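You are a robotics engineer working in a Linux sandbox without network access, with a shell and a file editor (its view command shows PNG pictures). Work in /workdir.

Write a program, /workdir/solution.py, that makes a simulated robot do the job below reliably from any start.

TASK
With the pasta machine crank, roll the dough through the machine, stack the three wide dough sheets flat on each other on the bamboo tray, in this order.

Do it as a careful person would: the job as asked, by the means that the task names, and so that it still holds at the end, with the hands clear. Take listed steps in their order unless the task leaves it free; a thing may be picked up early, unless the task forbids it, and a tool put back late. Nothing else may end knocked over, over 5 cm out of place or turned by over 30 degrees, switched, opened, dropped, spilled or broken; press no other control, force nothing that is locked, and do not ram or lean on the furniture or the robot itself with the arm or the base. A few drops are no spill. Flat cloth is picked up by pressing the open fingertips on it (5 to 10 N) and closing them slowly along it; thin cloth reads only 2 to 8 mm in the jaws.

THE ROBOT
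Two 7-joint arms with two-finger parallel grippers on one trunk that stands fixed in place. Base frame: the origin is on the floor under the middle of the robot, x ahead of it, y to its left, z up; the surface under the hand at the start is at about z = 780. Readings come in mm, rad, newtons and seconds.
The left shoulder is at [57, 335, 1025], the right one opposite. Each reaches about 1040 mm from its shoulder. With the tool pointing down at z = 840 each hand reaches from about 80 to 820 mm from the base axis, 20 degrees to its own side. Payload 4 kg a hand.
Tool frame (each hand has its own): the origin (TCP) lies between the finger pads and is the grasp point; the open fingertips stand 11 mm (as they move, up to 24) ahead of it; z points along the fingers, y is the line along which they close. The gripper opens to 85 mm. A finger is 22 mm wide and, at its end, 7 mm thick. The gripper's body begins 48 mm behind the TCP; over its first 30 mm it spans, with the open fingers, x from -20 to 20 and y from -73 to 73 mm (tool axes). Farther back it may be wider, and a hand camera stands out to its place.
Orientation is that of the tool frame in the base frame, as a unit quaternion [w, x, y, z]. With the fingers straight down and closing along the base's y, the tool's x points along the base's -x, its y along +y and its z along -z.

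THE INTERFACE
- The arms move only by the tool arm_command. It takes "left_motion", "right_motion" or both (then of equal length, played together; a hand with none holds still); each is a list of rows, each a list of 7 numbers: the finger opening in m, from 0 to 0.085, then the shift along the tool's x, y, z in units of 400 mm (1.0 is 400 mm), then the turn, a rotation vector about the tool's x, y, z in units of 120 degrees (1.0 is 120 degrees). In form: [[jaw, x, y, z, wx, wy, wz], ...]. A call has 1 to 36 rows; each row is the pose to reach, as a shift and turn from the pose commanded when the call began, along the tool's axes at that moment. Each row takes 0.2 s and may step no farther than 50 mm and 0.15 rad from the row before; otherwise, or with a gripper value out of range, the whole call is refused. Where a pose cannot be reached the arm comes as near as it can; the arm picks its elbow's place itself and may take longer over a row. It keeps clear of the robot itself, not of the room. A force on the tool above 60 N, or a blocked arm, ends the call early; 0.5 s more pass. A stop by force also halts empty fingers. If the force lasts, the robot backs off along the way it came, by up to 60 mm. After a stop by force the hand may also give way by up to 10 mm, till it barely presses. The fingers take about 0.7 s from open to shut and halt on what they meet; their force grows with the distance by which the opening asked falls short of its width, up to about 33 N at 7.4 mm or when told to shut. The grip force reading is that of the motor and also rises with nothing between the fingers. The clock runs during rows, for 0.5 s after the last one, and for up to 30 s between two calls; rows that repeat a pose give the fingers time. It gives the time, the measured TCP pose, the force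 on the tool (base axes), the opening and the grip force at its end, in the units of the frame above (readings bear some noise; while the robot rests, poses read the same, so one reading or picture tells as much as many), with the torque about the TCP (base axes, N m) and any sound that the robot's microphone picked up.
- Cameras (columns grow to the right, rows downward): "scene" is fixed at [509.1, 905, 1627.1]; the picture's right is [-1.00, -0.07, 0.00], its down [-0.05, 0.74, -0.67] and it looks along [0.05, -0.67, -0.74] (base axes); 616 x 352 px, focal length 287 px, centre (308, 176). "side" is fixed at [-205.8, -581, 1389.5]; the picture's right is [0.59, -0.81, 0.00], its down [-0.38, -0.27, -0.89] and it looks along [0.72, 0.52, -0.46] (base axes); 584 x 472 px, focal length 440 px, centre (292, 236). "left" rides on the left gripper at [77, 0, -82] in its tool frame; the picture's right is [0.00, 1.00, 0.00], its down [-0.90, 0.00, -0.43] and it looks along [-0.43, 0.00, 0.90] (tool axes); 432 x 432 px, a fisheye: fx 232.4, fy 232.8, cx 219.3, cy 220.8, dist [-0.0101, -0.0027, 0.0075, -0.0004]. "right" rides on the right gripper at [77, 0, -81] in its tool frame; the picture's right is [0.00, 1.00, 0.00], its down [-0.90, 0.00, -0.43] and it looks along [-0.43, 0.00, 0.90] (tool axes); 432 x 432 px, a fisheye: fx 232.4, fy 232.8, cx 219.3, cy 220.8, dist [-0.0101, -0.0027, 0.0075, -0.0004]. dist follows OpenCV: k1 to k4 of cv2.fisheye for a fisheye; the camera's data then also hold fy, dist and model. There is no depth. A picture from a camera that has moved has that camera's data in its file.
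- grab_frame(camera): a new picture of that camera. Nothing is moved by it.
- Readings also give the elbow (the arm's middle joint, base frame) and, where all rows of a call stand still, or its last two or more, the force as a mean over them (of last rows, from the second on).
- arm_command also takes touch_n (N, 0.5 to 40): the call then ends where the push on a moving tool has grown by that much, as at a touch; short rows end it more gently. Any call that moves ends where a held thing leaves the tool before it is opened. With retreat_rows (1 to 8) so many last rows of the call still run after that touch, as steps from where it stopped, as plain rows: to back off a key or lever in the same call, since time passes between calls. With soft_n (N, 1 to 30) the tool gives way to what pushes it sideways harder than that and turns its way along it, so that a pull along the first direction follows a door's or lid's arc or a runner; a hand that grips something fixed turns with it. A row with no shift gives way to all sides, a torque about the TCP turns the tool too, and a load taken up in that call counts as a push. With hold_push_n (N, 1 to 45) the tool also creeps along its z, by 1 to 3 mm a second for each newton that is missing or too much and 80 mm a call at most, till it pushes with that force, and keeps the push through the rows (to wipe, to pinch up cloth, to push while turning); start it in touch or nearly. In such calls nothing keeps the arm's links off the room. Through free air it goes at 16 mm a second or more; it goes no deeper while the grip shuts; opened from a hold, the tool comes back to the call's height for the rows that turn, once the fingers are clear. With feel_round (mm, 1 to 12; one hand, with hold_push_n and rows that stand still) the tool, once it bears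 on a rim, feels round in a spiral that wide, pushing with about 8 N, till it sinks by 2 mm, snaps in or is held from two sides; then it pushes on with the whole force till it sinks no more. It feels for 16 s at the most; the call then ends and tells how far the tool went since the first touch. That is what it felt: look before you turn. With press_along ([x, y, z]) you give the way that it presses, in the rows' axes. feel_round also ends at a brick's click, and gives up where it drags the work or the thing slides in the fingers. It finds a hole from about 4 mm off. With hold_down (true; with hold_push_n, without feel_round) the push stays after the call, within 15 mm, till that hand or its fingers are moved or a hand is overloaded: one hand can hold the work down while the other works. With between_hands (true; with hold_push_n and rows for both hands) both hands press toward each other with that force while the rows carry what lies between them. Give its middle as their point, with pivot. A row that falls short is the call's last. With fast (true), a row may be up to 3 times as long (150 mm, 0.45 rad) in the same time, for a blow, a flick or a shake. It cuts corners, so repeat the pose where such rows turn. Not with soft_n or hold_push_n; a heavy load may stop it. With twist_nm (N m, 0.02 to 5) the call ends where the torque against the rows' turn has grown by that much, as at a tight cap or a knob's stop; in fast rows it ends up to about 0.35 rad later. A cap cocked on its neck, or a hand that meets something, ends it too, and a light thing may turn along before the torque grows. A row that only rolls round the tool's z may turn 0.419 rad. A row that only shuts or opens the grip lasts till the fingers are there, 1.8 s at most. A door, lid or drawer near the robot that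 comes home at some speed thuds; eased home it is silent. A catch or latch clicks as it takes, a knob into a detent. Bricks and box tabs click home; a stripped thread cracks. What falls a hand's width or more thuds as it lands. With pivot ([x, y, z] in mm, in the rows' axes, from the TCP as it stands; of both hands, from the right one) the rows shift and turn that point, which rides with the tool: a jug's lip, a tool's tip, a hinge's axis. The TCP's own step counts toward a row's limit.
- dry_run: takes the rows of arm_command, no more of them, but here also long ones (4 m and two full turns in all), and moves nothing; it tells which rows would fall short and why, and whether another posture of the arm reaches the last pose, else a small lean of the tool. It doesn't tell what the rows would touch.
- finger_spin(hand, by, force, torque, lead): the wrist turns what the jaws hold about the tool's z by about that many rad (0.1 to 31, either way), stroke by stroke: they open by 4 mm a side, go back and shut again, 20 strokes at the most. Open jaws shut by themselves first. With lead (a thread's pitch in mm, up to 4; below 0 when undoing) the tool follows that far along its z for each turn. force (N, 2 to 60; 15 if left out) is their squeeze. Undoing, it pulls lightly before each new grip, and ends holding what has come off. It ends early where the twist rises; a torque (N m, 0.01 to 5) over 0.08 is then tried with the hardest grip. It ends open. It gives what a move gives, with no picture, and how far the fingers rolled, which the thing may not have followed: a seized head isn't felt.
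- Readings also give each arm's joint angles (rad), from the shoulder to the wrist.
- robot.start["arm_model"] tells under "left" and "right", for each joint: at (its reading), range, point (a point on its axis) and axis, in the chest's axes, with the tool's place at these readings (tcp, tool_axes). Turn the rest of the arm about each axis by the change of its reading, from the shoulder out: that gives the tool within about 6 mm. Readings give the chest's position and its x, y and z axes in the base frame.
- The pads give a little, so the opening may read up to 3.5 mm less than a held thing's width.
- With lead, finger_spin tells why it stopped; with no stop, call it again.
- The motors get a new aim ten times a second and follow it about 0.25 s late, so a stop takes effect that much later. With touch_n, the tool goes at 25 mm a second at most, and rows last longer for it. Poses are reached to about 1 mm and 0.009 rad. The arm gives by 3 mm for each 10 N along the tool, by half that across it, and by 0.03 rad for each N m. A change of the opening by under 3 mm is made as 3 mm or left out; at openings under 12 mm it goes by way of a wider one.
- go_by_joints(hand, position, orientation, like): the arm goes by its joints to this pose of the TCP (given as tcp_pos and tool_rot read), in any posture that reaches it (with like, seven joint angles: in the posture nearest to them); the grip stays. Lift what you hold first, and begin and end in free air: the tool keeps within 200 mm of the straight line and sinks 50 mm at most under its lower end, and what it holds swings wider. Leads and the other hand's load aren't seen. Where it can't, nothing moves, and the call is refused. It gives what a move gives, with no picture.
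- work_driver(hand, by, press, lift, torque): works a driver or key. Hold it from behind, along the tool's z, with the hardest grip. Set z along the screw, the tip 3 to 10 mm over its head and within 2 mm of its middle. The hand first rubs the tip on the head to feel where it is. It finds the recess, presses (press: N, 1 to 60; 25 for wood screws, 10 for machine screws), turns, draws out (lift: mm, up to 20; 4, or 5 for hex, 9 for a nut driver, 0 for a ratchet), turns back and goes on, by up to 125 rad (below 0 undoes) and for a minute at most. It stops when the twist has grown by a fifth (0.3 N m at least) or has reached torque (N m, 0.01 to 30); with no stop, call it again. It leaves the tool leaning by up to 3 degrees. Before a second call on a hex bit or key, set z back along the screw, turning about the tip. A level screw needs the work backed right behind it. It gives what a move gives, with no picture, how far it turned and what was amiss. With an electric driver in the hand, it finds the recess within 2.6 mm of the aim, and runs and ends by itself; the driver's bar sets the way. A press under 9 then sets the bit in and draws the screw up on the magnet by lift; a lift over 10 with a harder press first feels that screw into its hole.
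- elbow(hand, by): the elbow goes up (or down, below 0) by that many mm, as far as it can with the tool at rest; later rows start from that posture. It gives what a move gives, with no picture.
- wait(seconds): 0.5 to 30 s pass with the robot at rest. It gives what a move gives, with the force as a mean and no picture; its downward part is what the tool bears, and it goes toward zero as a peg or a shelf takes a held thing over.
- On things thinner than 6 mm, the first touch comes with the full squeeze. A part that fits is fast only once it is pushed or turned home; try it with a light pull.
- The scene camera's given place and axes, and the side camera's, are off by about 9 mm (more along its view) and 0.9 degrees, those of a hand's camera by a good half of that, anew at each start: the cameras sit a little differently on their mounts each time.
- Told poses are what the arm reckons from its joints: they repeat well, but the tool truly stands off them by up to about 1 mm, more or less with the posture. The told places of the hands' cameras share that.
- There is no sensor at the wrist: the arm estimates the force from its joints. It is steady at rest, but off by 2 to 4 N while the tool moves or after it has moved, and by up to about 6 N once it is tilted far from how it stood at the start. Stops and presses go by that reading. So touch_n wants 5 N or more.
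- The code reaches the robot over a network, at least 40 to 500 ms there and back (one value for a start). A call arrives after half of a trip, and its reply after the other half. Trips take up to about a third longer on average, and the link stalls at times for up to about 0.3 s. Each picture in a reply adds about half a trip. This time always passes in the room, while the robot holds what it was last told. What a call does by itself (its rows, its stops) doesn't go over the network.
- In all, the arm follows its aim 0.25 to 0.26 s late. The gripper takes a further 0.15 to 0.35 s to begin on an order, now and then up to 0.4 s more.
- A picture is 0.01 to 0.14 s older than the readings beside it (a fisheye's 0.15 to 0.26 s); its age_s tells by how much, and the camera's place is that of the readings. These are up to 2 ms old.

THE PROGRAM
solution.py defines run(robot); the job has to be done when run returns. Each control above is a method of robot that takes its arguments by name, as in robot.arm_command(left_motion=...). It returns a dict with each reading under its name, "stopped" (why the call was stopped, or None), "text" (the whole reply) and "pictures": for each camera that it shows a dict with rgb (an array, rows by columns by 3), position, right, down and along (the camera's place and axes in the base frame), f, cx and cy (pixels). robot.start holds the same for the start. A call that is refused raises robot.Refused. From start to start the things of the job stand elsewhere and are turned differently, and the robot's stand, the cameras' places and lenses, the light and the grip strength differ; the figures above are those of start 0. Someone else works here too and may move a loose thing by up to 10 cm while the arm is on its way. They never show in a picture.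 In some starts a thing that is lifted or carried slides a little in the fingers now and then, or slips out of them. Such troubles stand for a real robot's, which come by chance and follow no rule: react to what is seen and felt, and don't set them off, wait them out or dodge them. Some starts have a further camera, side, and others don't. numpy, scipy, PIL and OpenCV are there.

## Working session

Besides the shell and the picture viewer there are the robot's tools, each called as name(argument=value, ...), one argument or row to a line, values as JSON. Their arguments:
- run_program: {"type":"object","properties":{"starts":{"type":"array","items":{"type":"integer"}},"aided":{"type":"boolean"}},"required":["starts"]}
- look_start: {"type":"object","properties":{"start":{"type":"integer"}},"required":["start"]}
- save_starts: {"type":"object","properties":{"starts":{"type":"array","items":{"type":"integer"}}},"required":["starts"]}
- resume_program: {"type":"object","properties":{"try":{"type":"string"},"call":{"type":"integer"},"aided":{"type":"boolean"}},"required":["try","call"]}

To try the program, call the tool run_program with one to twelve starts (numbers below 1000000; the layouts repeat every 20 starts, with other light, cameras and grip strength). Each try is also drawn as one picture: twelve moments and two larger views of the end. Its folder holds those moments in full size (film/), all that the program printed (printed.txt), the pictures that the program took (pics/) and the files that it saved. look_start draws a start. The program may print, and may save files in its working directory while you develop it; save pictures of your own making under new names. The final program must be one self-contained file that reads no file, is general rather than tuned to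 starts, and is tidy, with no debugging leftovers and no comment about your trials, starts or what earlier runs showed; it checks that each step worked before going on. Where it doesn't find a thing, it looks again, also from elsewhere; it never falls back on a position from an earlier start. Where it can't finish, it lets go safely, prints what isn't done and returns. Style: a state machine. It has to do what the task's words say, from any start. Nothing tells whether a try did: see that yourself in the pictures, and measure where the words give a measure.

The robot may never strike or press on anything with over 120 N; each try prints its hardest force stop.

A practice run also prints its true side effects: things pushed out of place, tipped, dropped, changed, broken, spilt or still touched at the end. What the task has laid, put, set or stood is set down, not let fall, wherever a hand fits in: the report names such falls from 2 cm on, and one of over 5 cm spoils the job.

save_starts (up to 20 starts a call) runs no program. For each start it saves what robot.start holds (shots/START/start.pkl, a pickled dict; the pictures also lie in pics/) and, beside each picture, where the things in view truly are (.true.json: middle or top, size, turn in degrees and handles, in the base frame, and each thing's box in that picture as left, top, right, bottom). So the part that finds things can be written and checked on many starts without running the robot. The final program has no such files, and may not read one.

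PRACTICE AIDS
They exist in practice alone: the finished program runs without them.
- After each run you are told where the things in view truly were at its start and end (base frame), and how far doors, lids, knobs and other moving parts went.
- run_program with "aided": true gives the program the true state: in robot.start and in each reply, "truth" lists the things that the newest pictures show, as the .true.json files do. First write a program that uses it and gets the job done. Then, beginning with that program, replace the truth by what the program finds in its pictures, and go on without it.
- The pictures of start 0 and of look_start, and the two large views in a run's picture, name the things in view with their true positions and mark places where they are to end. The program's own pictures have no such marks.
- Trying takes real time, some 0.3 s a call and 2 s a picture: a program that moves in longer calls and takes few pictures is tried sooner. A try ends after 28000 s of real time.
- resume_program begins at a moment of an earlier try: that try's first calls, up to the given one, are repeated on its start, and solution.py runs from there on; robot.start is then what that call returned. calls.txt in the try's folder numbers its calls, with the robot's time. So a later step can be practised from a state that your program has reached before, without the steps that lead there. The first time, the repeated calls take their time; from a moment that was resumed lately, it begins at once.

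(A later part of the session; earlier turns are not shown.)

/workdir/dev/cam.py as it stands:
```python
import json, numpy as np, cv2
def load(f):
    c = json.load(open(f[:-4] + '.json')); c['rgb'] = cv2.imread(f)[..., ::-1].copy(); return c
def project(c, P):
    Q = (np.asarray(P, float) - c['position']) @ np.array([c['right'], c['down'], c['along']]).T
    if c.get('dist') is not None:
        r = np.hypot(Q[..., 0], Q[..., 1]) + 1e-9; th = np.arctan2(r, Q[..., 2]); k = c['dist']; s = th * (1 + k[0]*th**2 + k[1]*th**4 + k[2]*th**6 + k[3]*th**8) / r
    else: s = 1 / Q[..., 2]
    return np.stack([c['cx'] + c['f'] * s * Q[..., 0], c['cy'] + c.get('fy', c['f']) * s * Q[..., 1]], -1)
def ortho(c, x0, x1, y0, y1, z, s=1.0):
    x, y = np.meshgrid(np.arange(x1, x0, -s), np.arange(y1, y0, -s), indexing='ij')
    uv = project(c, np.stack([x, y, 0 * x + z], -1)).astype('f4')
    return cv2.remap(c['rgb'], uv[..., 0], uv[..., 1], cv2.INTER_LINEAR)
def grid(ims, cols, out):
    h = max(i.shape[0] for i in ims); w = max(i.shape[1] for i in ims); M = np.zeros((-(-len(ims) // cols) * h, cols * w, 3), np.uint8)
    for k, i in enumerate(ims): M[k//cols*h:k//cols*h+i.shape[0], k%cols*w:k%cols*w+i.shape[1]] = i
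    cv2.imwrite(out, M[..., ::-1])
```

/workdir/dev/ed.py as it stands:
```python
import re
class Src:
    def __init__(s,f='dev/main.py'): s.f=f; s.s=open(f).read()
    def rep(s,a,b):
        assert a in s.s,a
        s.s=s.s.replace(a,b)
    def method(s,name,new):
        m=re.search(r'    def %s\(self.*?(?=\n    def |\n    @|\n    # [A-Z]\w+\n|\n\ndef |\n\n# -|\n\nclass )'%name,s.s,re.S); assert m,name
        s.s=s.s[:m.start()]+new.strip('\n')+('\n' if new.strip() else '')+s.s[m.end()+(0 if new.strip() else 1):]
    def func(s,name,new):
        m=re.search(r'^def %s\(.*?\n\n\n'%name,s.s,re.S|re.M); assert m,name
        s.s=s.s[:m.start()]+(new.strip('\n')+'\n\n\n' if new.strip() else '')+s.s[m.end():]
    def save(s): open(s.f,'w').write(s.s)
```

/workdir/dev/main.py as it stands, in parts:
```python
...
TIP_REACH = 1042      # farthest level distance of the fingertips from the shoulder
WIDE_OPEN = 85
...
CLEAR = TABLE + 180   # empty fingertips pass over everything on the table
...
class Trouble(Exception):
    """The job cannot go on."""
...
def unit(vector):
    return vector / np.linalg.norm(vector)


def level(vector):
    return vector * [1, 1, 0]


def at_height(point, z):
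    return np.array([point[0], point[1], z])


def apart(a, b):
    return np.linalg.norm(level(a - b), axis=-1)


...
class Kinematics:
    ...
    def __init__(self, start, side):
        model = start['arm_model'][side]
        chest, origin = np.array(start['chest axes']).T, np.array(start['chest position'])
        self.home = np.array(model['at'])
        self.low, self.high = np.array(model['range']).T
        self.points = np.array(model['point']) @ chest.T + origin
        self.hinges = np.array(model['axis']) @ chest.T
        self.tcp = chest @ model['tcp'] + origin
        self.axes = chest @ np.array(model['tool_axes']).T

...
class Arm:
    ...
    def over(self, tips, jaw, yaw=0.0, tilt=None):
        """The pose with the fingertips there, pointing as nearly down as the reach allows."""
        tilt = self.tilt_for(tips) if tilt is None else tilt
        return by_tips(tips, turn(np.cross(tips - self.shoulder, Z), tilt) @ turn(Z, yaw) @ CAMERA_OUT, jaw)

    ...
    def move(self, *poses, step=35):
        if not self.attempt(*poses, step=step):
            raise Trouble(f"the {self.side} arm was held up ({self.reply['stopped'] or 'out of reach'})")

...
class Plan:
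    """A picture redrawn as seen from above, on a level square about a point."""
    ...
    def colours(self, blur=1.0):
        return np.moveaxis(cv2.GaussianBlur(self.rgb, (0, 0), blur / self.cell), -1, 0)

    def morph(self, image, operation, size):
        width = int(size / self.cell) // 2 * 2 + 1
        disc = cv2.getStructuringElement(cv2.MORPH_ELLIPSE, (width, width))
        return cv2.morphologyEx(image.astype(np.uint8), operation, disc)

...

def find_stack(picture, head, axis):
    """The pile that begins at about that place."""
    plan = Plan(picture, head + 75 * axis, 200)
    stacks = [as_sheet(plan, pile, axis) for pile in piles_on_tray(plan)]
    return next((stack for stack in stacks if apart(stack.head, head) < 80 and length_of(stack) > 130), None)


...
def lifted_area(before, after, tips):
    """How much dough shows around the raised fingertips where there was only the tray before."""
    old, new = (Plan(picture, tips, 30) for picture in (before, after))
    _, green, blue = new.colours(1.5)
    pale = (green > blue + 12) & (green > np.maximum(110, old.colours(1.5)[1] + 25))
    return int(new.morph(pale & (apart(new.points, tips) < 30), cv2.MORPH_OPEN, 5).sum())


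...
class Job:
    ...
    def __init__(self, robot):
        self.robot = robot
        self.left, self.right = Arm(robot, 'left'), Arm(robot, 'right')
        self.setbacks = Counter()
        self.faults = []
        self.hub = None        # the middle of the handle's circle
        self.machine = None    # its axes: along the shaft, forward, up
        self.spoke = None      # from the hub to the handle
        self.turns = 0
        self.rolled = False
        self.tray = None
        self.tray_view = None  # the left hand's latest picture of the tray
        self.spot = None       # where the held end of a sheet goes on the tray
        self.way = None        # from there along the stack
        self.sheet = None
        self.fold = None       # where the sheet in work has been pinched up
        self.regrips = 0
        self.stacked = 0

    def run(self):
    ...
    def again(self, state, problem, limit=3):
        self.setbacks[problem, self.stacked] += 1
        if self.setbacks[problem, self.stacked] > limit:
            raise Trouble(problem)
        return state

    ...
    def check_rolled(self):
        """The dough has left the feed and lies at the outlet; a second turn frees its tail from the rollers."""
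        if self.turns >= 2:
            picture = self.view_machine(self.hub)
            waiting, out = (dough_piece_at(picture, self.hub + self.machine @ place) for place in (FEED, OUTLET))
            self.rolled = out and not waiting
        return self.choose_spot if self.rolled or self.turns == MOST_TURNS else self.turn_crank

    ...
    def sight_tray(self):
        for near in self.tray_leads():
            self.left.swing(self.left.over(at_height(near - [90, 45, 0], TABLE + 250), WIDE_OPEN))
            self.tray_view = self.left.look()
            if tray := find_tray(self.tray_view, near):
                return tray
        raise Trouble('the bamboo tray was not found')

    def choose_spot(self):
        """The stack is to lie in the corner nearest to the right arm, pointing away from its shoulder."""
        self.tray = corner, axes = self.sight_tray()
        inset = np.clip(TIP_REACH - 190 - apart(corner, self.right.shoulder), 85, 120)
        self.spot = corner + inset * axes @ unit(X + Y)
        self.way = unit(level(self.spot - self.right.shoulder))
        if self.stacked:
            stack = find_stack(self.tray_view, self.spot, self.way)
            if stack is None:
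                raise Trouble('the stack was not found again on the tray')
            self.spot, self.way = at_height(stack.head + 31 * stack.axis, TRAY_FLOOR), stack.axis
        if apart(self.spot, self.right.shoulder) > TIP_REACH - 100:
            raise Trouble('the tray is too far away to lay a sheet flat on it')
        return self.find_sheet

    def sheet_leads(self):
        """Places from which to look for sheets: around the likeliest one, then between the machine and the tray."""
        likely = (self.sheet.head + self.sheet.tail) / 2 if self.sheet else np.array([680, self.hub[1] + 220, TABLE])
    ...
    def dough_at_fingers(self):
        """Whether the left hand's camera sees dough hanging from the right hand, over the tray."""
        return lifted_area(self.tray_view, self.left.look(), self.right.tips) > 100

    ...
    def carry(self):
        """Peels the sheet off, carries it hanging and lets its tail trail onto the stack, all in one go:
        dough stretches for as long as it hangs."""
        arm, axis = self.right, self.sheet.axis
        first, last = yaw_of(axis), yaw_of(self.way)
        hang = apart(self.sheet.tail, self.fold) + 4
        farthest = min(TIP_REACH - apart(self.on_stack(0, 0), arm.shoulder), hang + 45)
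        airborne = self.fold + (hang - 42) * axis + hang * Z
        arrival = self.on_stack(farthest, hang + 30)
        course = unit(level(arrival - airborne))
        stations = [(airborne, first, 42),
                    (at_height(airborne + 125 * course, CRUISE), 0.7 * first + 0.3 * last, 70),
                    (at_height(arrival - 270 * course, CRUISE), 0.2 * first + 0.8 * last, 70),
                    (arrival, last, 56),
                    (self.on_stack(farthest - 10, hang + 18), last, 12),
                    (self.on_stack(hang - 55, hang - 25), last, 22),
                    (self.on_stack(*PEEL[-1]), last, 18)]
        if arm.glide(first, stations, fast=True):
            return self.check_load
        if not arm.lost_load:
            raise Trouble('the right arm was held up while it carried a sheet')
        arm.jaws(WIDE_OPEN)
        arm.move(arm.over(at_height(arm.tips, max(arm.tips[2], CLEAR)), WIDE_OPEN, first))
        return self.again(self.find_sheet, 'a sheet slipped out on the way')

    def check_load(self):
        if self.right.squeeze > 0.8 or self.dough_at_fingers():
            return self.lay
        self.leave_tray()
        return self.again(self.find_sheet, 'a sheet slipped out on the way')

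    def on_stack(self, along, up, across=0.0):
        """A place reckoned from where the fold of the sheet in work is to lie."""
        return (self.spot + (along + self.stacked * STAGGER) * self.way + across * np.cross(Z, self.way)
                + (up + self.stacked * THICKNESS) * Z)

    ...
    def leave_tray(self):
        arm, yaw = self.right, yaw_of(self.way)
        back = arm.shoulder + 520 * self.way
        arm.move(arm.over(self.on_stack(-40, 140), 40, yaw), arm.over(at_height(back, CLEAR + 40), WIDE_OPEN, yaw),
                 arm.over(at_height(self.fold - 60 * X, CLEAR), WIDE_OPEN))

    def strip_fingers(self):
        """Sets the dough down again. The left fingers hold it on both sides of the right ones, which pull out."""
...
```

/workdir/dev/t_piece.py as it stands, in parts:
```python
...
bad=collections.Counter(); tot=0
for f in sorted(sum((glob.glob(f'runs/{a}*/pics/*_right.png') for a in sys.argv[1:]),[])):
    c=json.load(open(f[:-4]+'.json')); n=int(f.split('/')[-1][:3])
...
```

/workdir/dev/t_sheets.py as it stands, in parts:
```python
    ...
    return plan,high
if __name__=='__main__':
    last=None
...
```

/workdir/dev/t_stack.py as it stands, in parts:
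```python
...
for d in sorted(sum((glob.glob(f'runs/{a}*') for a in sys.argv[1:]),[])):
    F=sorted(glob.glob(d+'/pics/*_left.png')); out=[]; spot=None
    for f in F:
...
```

View /tmp/a.png

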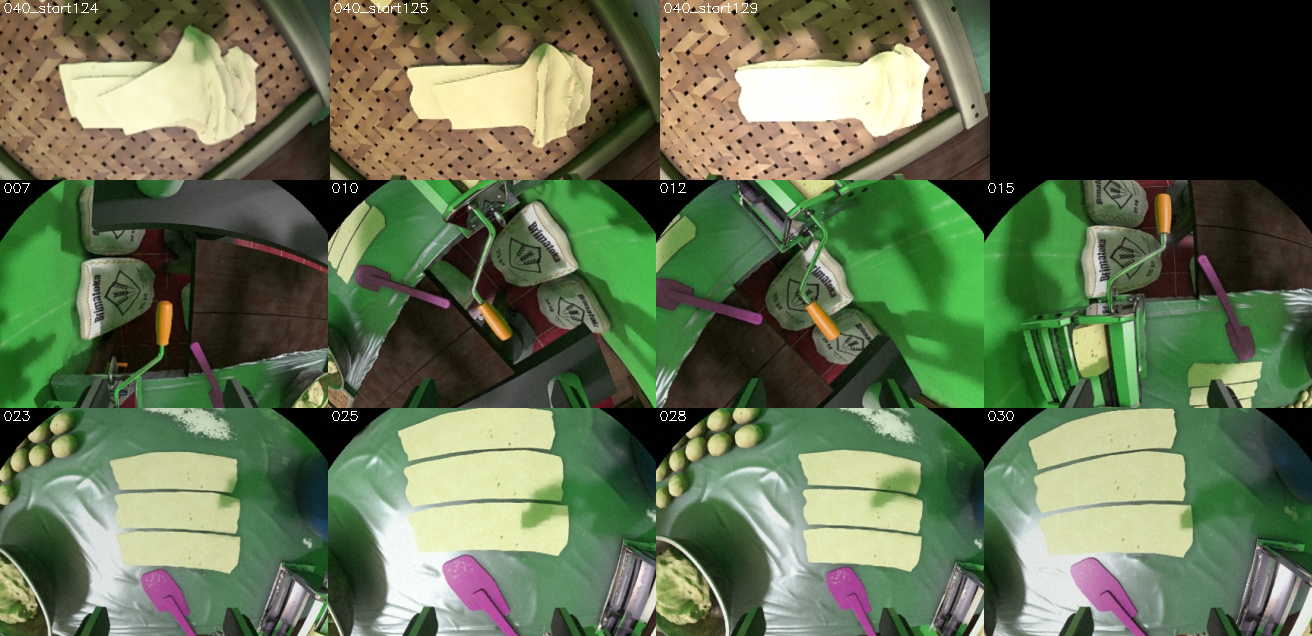

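```bash
cd /workdir && cat > dev/t_lift.py <<'EOF'
import sys,glob,json,numpy as np,cv2; sys.path.insert(0,'dev')
from cam import load,grid
from main import *
def L(f):
    c=load(f)
    for k in ('position','right','down','along'): c[k]=np.array(c[k])
    return c
def pairs(pats):
    for d in sorted(sum((glob.glob(f'runs/{a}*') for a in pats),[])):
        before=None
        for f in sorted(glob.glob(d+'/pics/*_left.png')):
            c=L(f)
            if not (abs(c['along'][2]+0.995)<0.02 or abs(c['along'][2]+0.70)<0.04) or c['position'][2]>1100: before=None; continue
            if before is None: before=c; continue
            y=c['right']; z=-0.43*c['down']+0.90*c['along']; z=unit(z); x=np.cross(y,z)
            tcp=c['position']-77*x+82*z; tips=tcp+11*z
            way=unit(level(y)); 
            way=unit(np.cross(level(z),Z)); way*=np.sign(way[1])
            yield f,before,c,tips+55*way-63*Z-210*np.cross(Z,way),way
if __name__=='__main__':
    R=[(lifted_area(b,c,t),f,c,t) for f,b,c,t,w in pairs(sys.argv[1:])]
    R.sort(key=lambda r:-r[0]); print(len(R),[(r[0],r[1][5:17],r[1][-12:-9]) for r in R if r[0]>0])
    ims=[]
    for a,f,c,t in R[:16]:
        im=Plan(c,t,45,0.5).rgb.astype('u1').copy(); cv2.circle(im,(90,90),60,(255,0,0)); cv2.putText(im,f'{a} {f[14:17]}/{f[-12:-9]}',(3,12),0,.45,(255,255,255),1); ims.append(im)
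    grid(ims,8,'/tmp/a.png')
EOF
python3 - <<'EOF'
import glob,json
for f in sorted(glob.glob('/workdir/runs/040_start129/pics/*_left.json')):
    c=json.load(open(f)); print(f[-13:-10],[round(v) for v in c['position']],[round(v,2) for v in c['along']],round(c['right'][2],2))
EOF
```

```text
000 [337, 200, 1185] [0.43, -0.0, -0.9] -0.0
019 [590, 515, 1121] [-0.43, -0.0, -0.9] 0.0
038 [590, 515, 1122] [-0.43, -0.0, -0.9] 0.0
040 [349, 592, 1025] [0.04, -0.53, -0.85] 0.35
055 [350, 592, 1025] [0.04, -0.53, -0.85] 0.35
064 [610, 434, 1012] [-0.36, 0.22, -0.9] -0.0
076 [610, 434, 1012] [-0.36, 0.22, -0.91] -0.0
079 [591, 531, 1122] [-0.43, 0.0, -0.9] -0.0
081 [341, 594, 1029] [0.07, -0.52, -0.85] 0.34
093 [342, 594, 1029] [0.07, -0.52, -0.85] 0.34
101 [610, 452, 1014] [-0.38, 0.2, -0.9] 0.0
112 [610, 452, 1014] [-0.38, 0.2, -0.9] 0.0
114 [348, 605, 1031] [0.07, -0.52, -0.85] 0.34
124 [348, 605, 1031] [0.06, -0.52, -0.85] 0.34
129 [348, 605, 1031] [0.06, -0.52, -0.85] 0.34
137 [616, 464, 1017] [-0.38, 0.2, -0.9] -0.0
```

```bash
cd /workdir && python3 - <<'EOF'
import re
s=open('dev/t_lift.py').read()
s=re.sub(r"            if not \(abs\(c\['along'\].*\n","            if abs(c['right'][2]-0.342)>0.03: before=None; continue\n",s)
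s=re.sub(r"            way=unit\(level\(y\)\); \n.*\n","            way=unit(level(x))\n",s)
s=s.replace("tips+55*way-63*Z-210*np.cross(Z,way)","tips+55*way-63*Z-210*np.cross(Z,way)")
open('dev/t_lift.py','w').write(s)
EOF
python3 dev/t_lift.py 036 037 038 040 | tr -d "' "
```

```text
108[(900,036_start62/,059),(893,036_start62/,071),(718,036_start62/,047),(552,037_start101,192),(276,036_start62/,082),(211,037_start101,202),(198,040_start129,124),(166,040_start125,087),(84,040_start129,055),(79,038_start123,190),(44,037_start103,200),(41,038_start123,159),(38,037_start110,195),(37,038_start112,186),(30,038_start119,156),(29,040_start129,129),(24,038_start123,128),(17,037_start111,184)]
```

View /tmp/a.png

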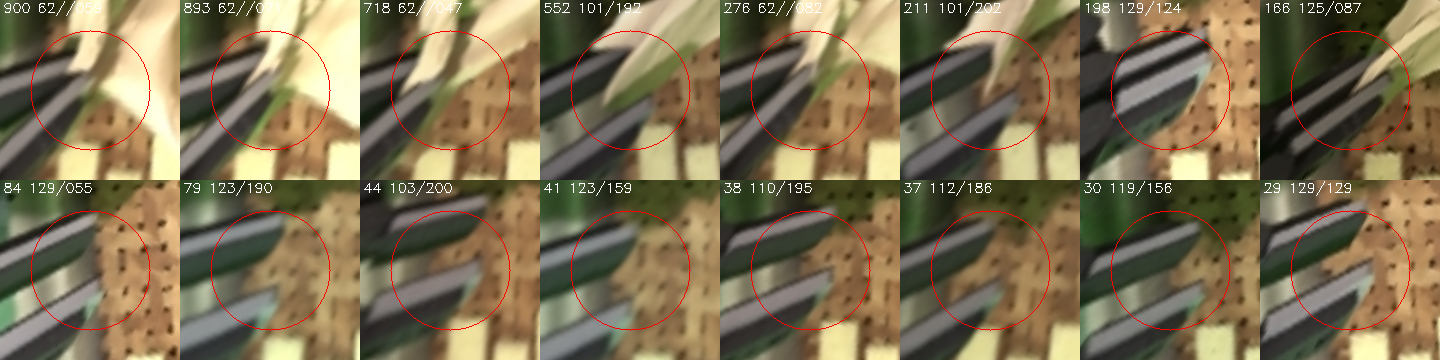

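```bash
cd /workdir && python3 - <<'EOF'
import sys; sys.path.insert(0,'dev')
from ed import Src
s=Src()
s.func('lifted_area','''
def lifted_area(before, after, tips):
    """How much dough shows around the raised fingertips where there was only the tray before."""
    old, new = (Plan(picture, tips, 90) for picture in (before, after))
    red, green, blue = new.colours(1.5)
    backdrop = old.colours(1.5)[1] + 1
    exposure = np.median((green / backdrop)[backdrop >= np.median(backdrop)])
    pale = (np.minimum(red, green) > blue + 12) & (green > np.maximum(100, exposure * backdrop + 25))
    return int(new.morph(pale & (apart(new.points, tips) < 30), cv2.MORPH_OPEN, 5).sum())
''')
s.save()
EOF
sed -i 's/tips+55\*way/tips+60*way/' dev/t_lift.py; python3 dev/t_lift.py 036 037 038 040 | tr -d "' "
```

```text
108[(1006,036_start62/,059),(949,036_start62/,071),(692,036_start62/,047),(591,037_start101,192),(302,036_start62/,082),(258,040_start125,087),(116,037_start101,202),(44,040_start129,124),(33,037_start110,195),(29,037_start103,200),(17,037_start111,184)]
```

```bash
cd /workdir && grep -o "lifted[0-9]*" runs/037_start101/printed.txt runs/036_start62/printed.txt | cut -d: -f2 | tr '\n' ' '; python3 - <<'EOF'
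import sys; sys.path.insert(0,'dev')
from t_lift import *
def la(before,after,tips,dc=12,add=25,R=30):
    old, new = (Plan(picture, tips, 90) for picture in (before, after))
    red, green, blue = new.colours(1.5)
    backdrop = old.colours(1.5)[1] + 1
    exposure = np.median((green / backdrop)[backdrop >= np.median(backdrop)])
    pale = (np.minimum(red, green) > blue + dc) & (green > np.maximum(100, exposure * backdrop + add))
    return int(new.morph(pale & (apart(new.points, tips) < R), cv2.MORPH_OPEN, 5).sum()),exposure
P=list(pairs(['036','037','038','040']))
for sh,R in ((-5,30),(5,30),(10,30),(10,35),(15,35)):
    A=sorted([(la(b,c,t+sh*w,R=R)[0],f[14:17]+'/'+f[-12:-9]) for f,b,c,t,w in P],reverse=True)
    print('\n',sh,R,' '.join(f'{a}:{n}' for a,n in A[:13]))
E=[la(b,c,t)[1] for f,b,c,t,w in P]; print(np.percentile(E,[0,10,50,90,100]))
EOF
```

```text
lifted0 lifted0 lifted739 lifted489 lifted0 lifted870 lifted1122 lifted1310 lifted805 
 -5 30 900:62//059 869:62//071 764:62//047 735:101/192 329:62//082 280:101/202 243:125/087 33:110/195 32:129/124 29:103/200 17:129/055 17:111/184 0:83//113

 5 30 1124:62//059 1021:62//071 558:62//047 504:101/192 286:125/087 267:62//082 75:101/202 52:129/124 31:110/195 29:103/200 17:122/236 17:111/184 0:83//113

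 10 30 1187:62//059 1079:62//071 419:101/192 375:62//047 286:125/087 216:62//082 45:101/202 31:110/195 29:103/200 27:129/124 17:129/055 17:122/236 0:83//113

 10 35 1583:62//059 1484:62//071 669:62//047 556:101/192 458:62//082 419:125/087 92:101/202 31:110/195 29:103/200 27:129/124 17:129/055 17:122/236 0:83//113

 15 35 1541:62//059 1524:62//071 471:62//047 468:101/192 400:125/087 390:62//082 53:101/202 31:110/195 29:103/200 27:129/124 17:122/236 0:83//113 0:83//081
[0.79403996 0.87810317 0.96339843 1.04432461 1.08454156]
```

```bash
cd /workdir && python3 - <<'EOF'
import sys; sys.path.insert(0,'dev')
from ed import Src
s=Src()
s.rep("(apart(new.points, tips) < 30)","(apart(new.points, tips) < 34)")
s.func('find_stack','')
s.method('choose_spot','''
    def choose_spot(self):
        """The stack is to lie in the corner nearest to the right arm, pointing away from its shoulder.
        Once it is begun, it goes wherever the tray goes."""
        former = self.tray
        self.tray = corner, axes = self.sight_tray()
        if self.stacked:
            change = axes @ former.axes.T
            self.spot, self.way = corner + change @ (self.spot - former.corner), change @ self.way
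        else:
            inset = np.clip(TIP_REACH - 190 - apart(corner, self.right.shoulder), 85, 120)
            self.spot = corner + inset * axes @ unit(X + Y)
            self.way = unit(level(self.spot - self.right.shoulder))
        if apart(self.spot, self.right.shoulder) > TIP_REACH - 100:
            raise Trouble('the tray is too far away to lay a sheet flat on it')
        return self.find_sheet
''')
s.method('check_load','')
s.rep("            return self.check_load\n","            self.delivered = arm.squeeze > 0.6 or self.dough_at_fingers()\n            return self.lay\n")
s.method('leave_tray','')
s.rep('''        self.leave_tray()
        return self.flatten
''','''        back = arm.shoulder + 520 * self.way
        arm.move(arm.over(self.on_stack(-40, 140), 40, yaw), arm.over(at_height(back, CLEAR + 40), WIDE_OPEN, yaw),
                 arm.over(at_height(self.fold - 60 * X, CLEAR), WIDE_OPEN))
        return self.flatten if self.delivered else self.again(self.find_sheet, 'a sheet slipped out on the way')
''')
s.rep('''        self.hub = None        # the middle of the handle's circle
        self.machine = None    # its axes: along the shaft, forward, up
        self.spoke = None      # from the hub to the handle
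        self.turns = 0
        self.rolled = False
        self.tray = None
        self.tray_view = None  # the left hand's latest picture of the tray
        self.spot = None       # where the held end of a sheet goes on the tray
        self.way = None        # from there along the stack
        self.sheet = None
        self.fold = None       # where the sheet in work has been pinched up
        self.regrips = 0
''','''        self.hub = None         # the middle of the handle's circle
        self.machine = None     # its axes: along the shaft, forward, up
        self.spoke = None       # from the hub to the handle
        self.turns = 0
        self.rolled = False
        self.tray = None
        self.tray_view = None   # the left hand's latest picture of the tray
        self.spot = None        # where the held end of a sheet goes on the tray
        self.way = None         # from there along the stack
        self.sheet = None
        self.fold = None        # where the sheet in work has been pinched up
        self.regrips = 0
        self.delivered = False  # whether it was felt or seen in the hand over the tray
''')
s.save()
EOF
python3 dev/lint.py dev/main.py; diff dev/main_v1.py dev/main.py | grep -c '^[<>]'; sed -n '/    def regrip/,/    def on_stack/p' dev/main.py | sed -n '1,16p;34,46p'; cp dev/main.py solution.py; cp dev/main.py dev/main_v2.py; python3 -c "import solution"
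```

```text
unused def run
132
    def regrip(self):
        """Lets go of the fold and takes it again; starts over if that is no use or the sheet has shifted."""
        arm, axis = self.right, self.sheet.axis
        arm.jaws(34)
        arm.move(arm.over(self.fold + 70 * Z, 34, yaw_of(axis)), step=15)
        if self.regrips == len(REGRIP_SHIFTS) or dough_cover(self.close_view(), self.fold + 15 * axis, axis, 80) < 0.85:
            return self.again(self.find_sheet, 'a sheet could not be picked up')
        self.fold = self.fold + REGRIP_SHIFTS[self.regrips] * np.cross(Z, axis)
        self.regrips += 1
        hover = arm.over(self.fold + 70 * Z, 34, yaw_of(axis))
        arm.move(hover, hover, hover, self.at_fold(34, 25), step=20)
        arm.attempt(self.at_fold(34, 3.5), step=4, touch_n=5)
        arm.play([arm.aim._replace(jaw=jaw) for jaw in np.linspace(34, 12, 7)])
        return self.watch_tray

    def carry(self):
            self.delivered = arm.squeeze > 0.6 or self.dough_at_fingers()
            return self.lay
        if not arm.lost_load:
            raise Trouble('the right arm was held up while it carried a sheet')
        arm.jaws(WIDE_OPEN)
        arm.move(arm.over(at_height(arm.tips, max(arm.tips[2], CLEAR)), WIDE_OPEN, first))
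        return self.again(self.find_sheet, 'a sheet slipped out on the way')

    def on_stack(self, along, up, across=0.0):
```

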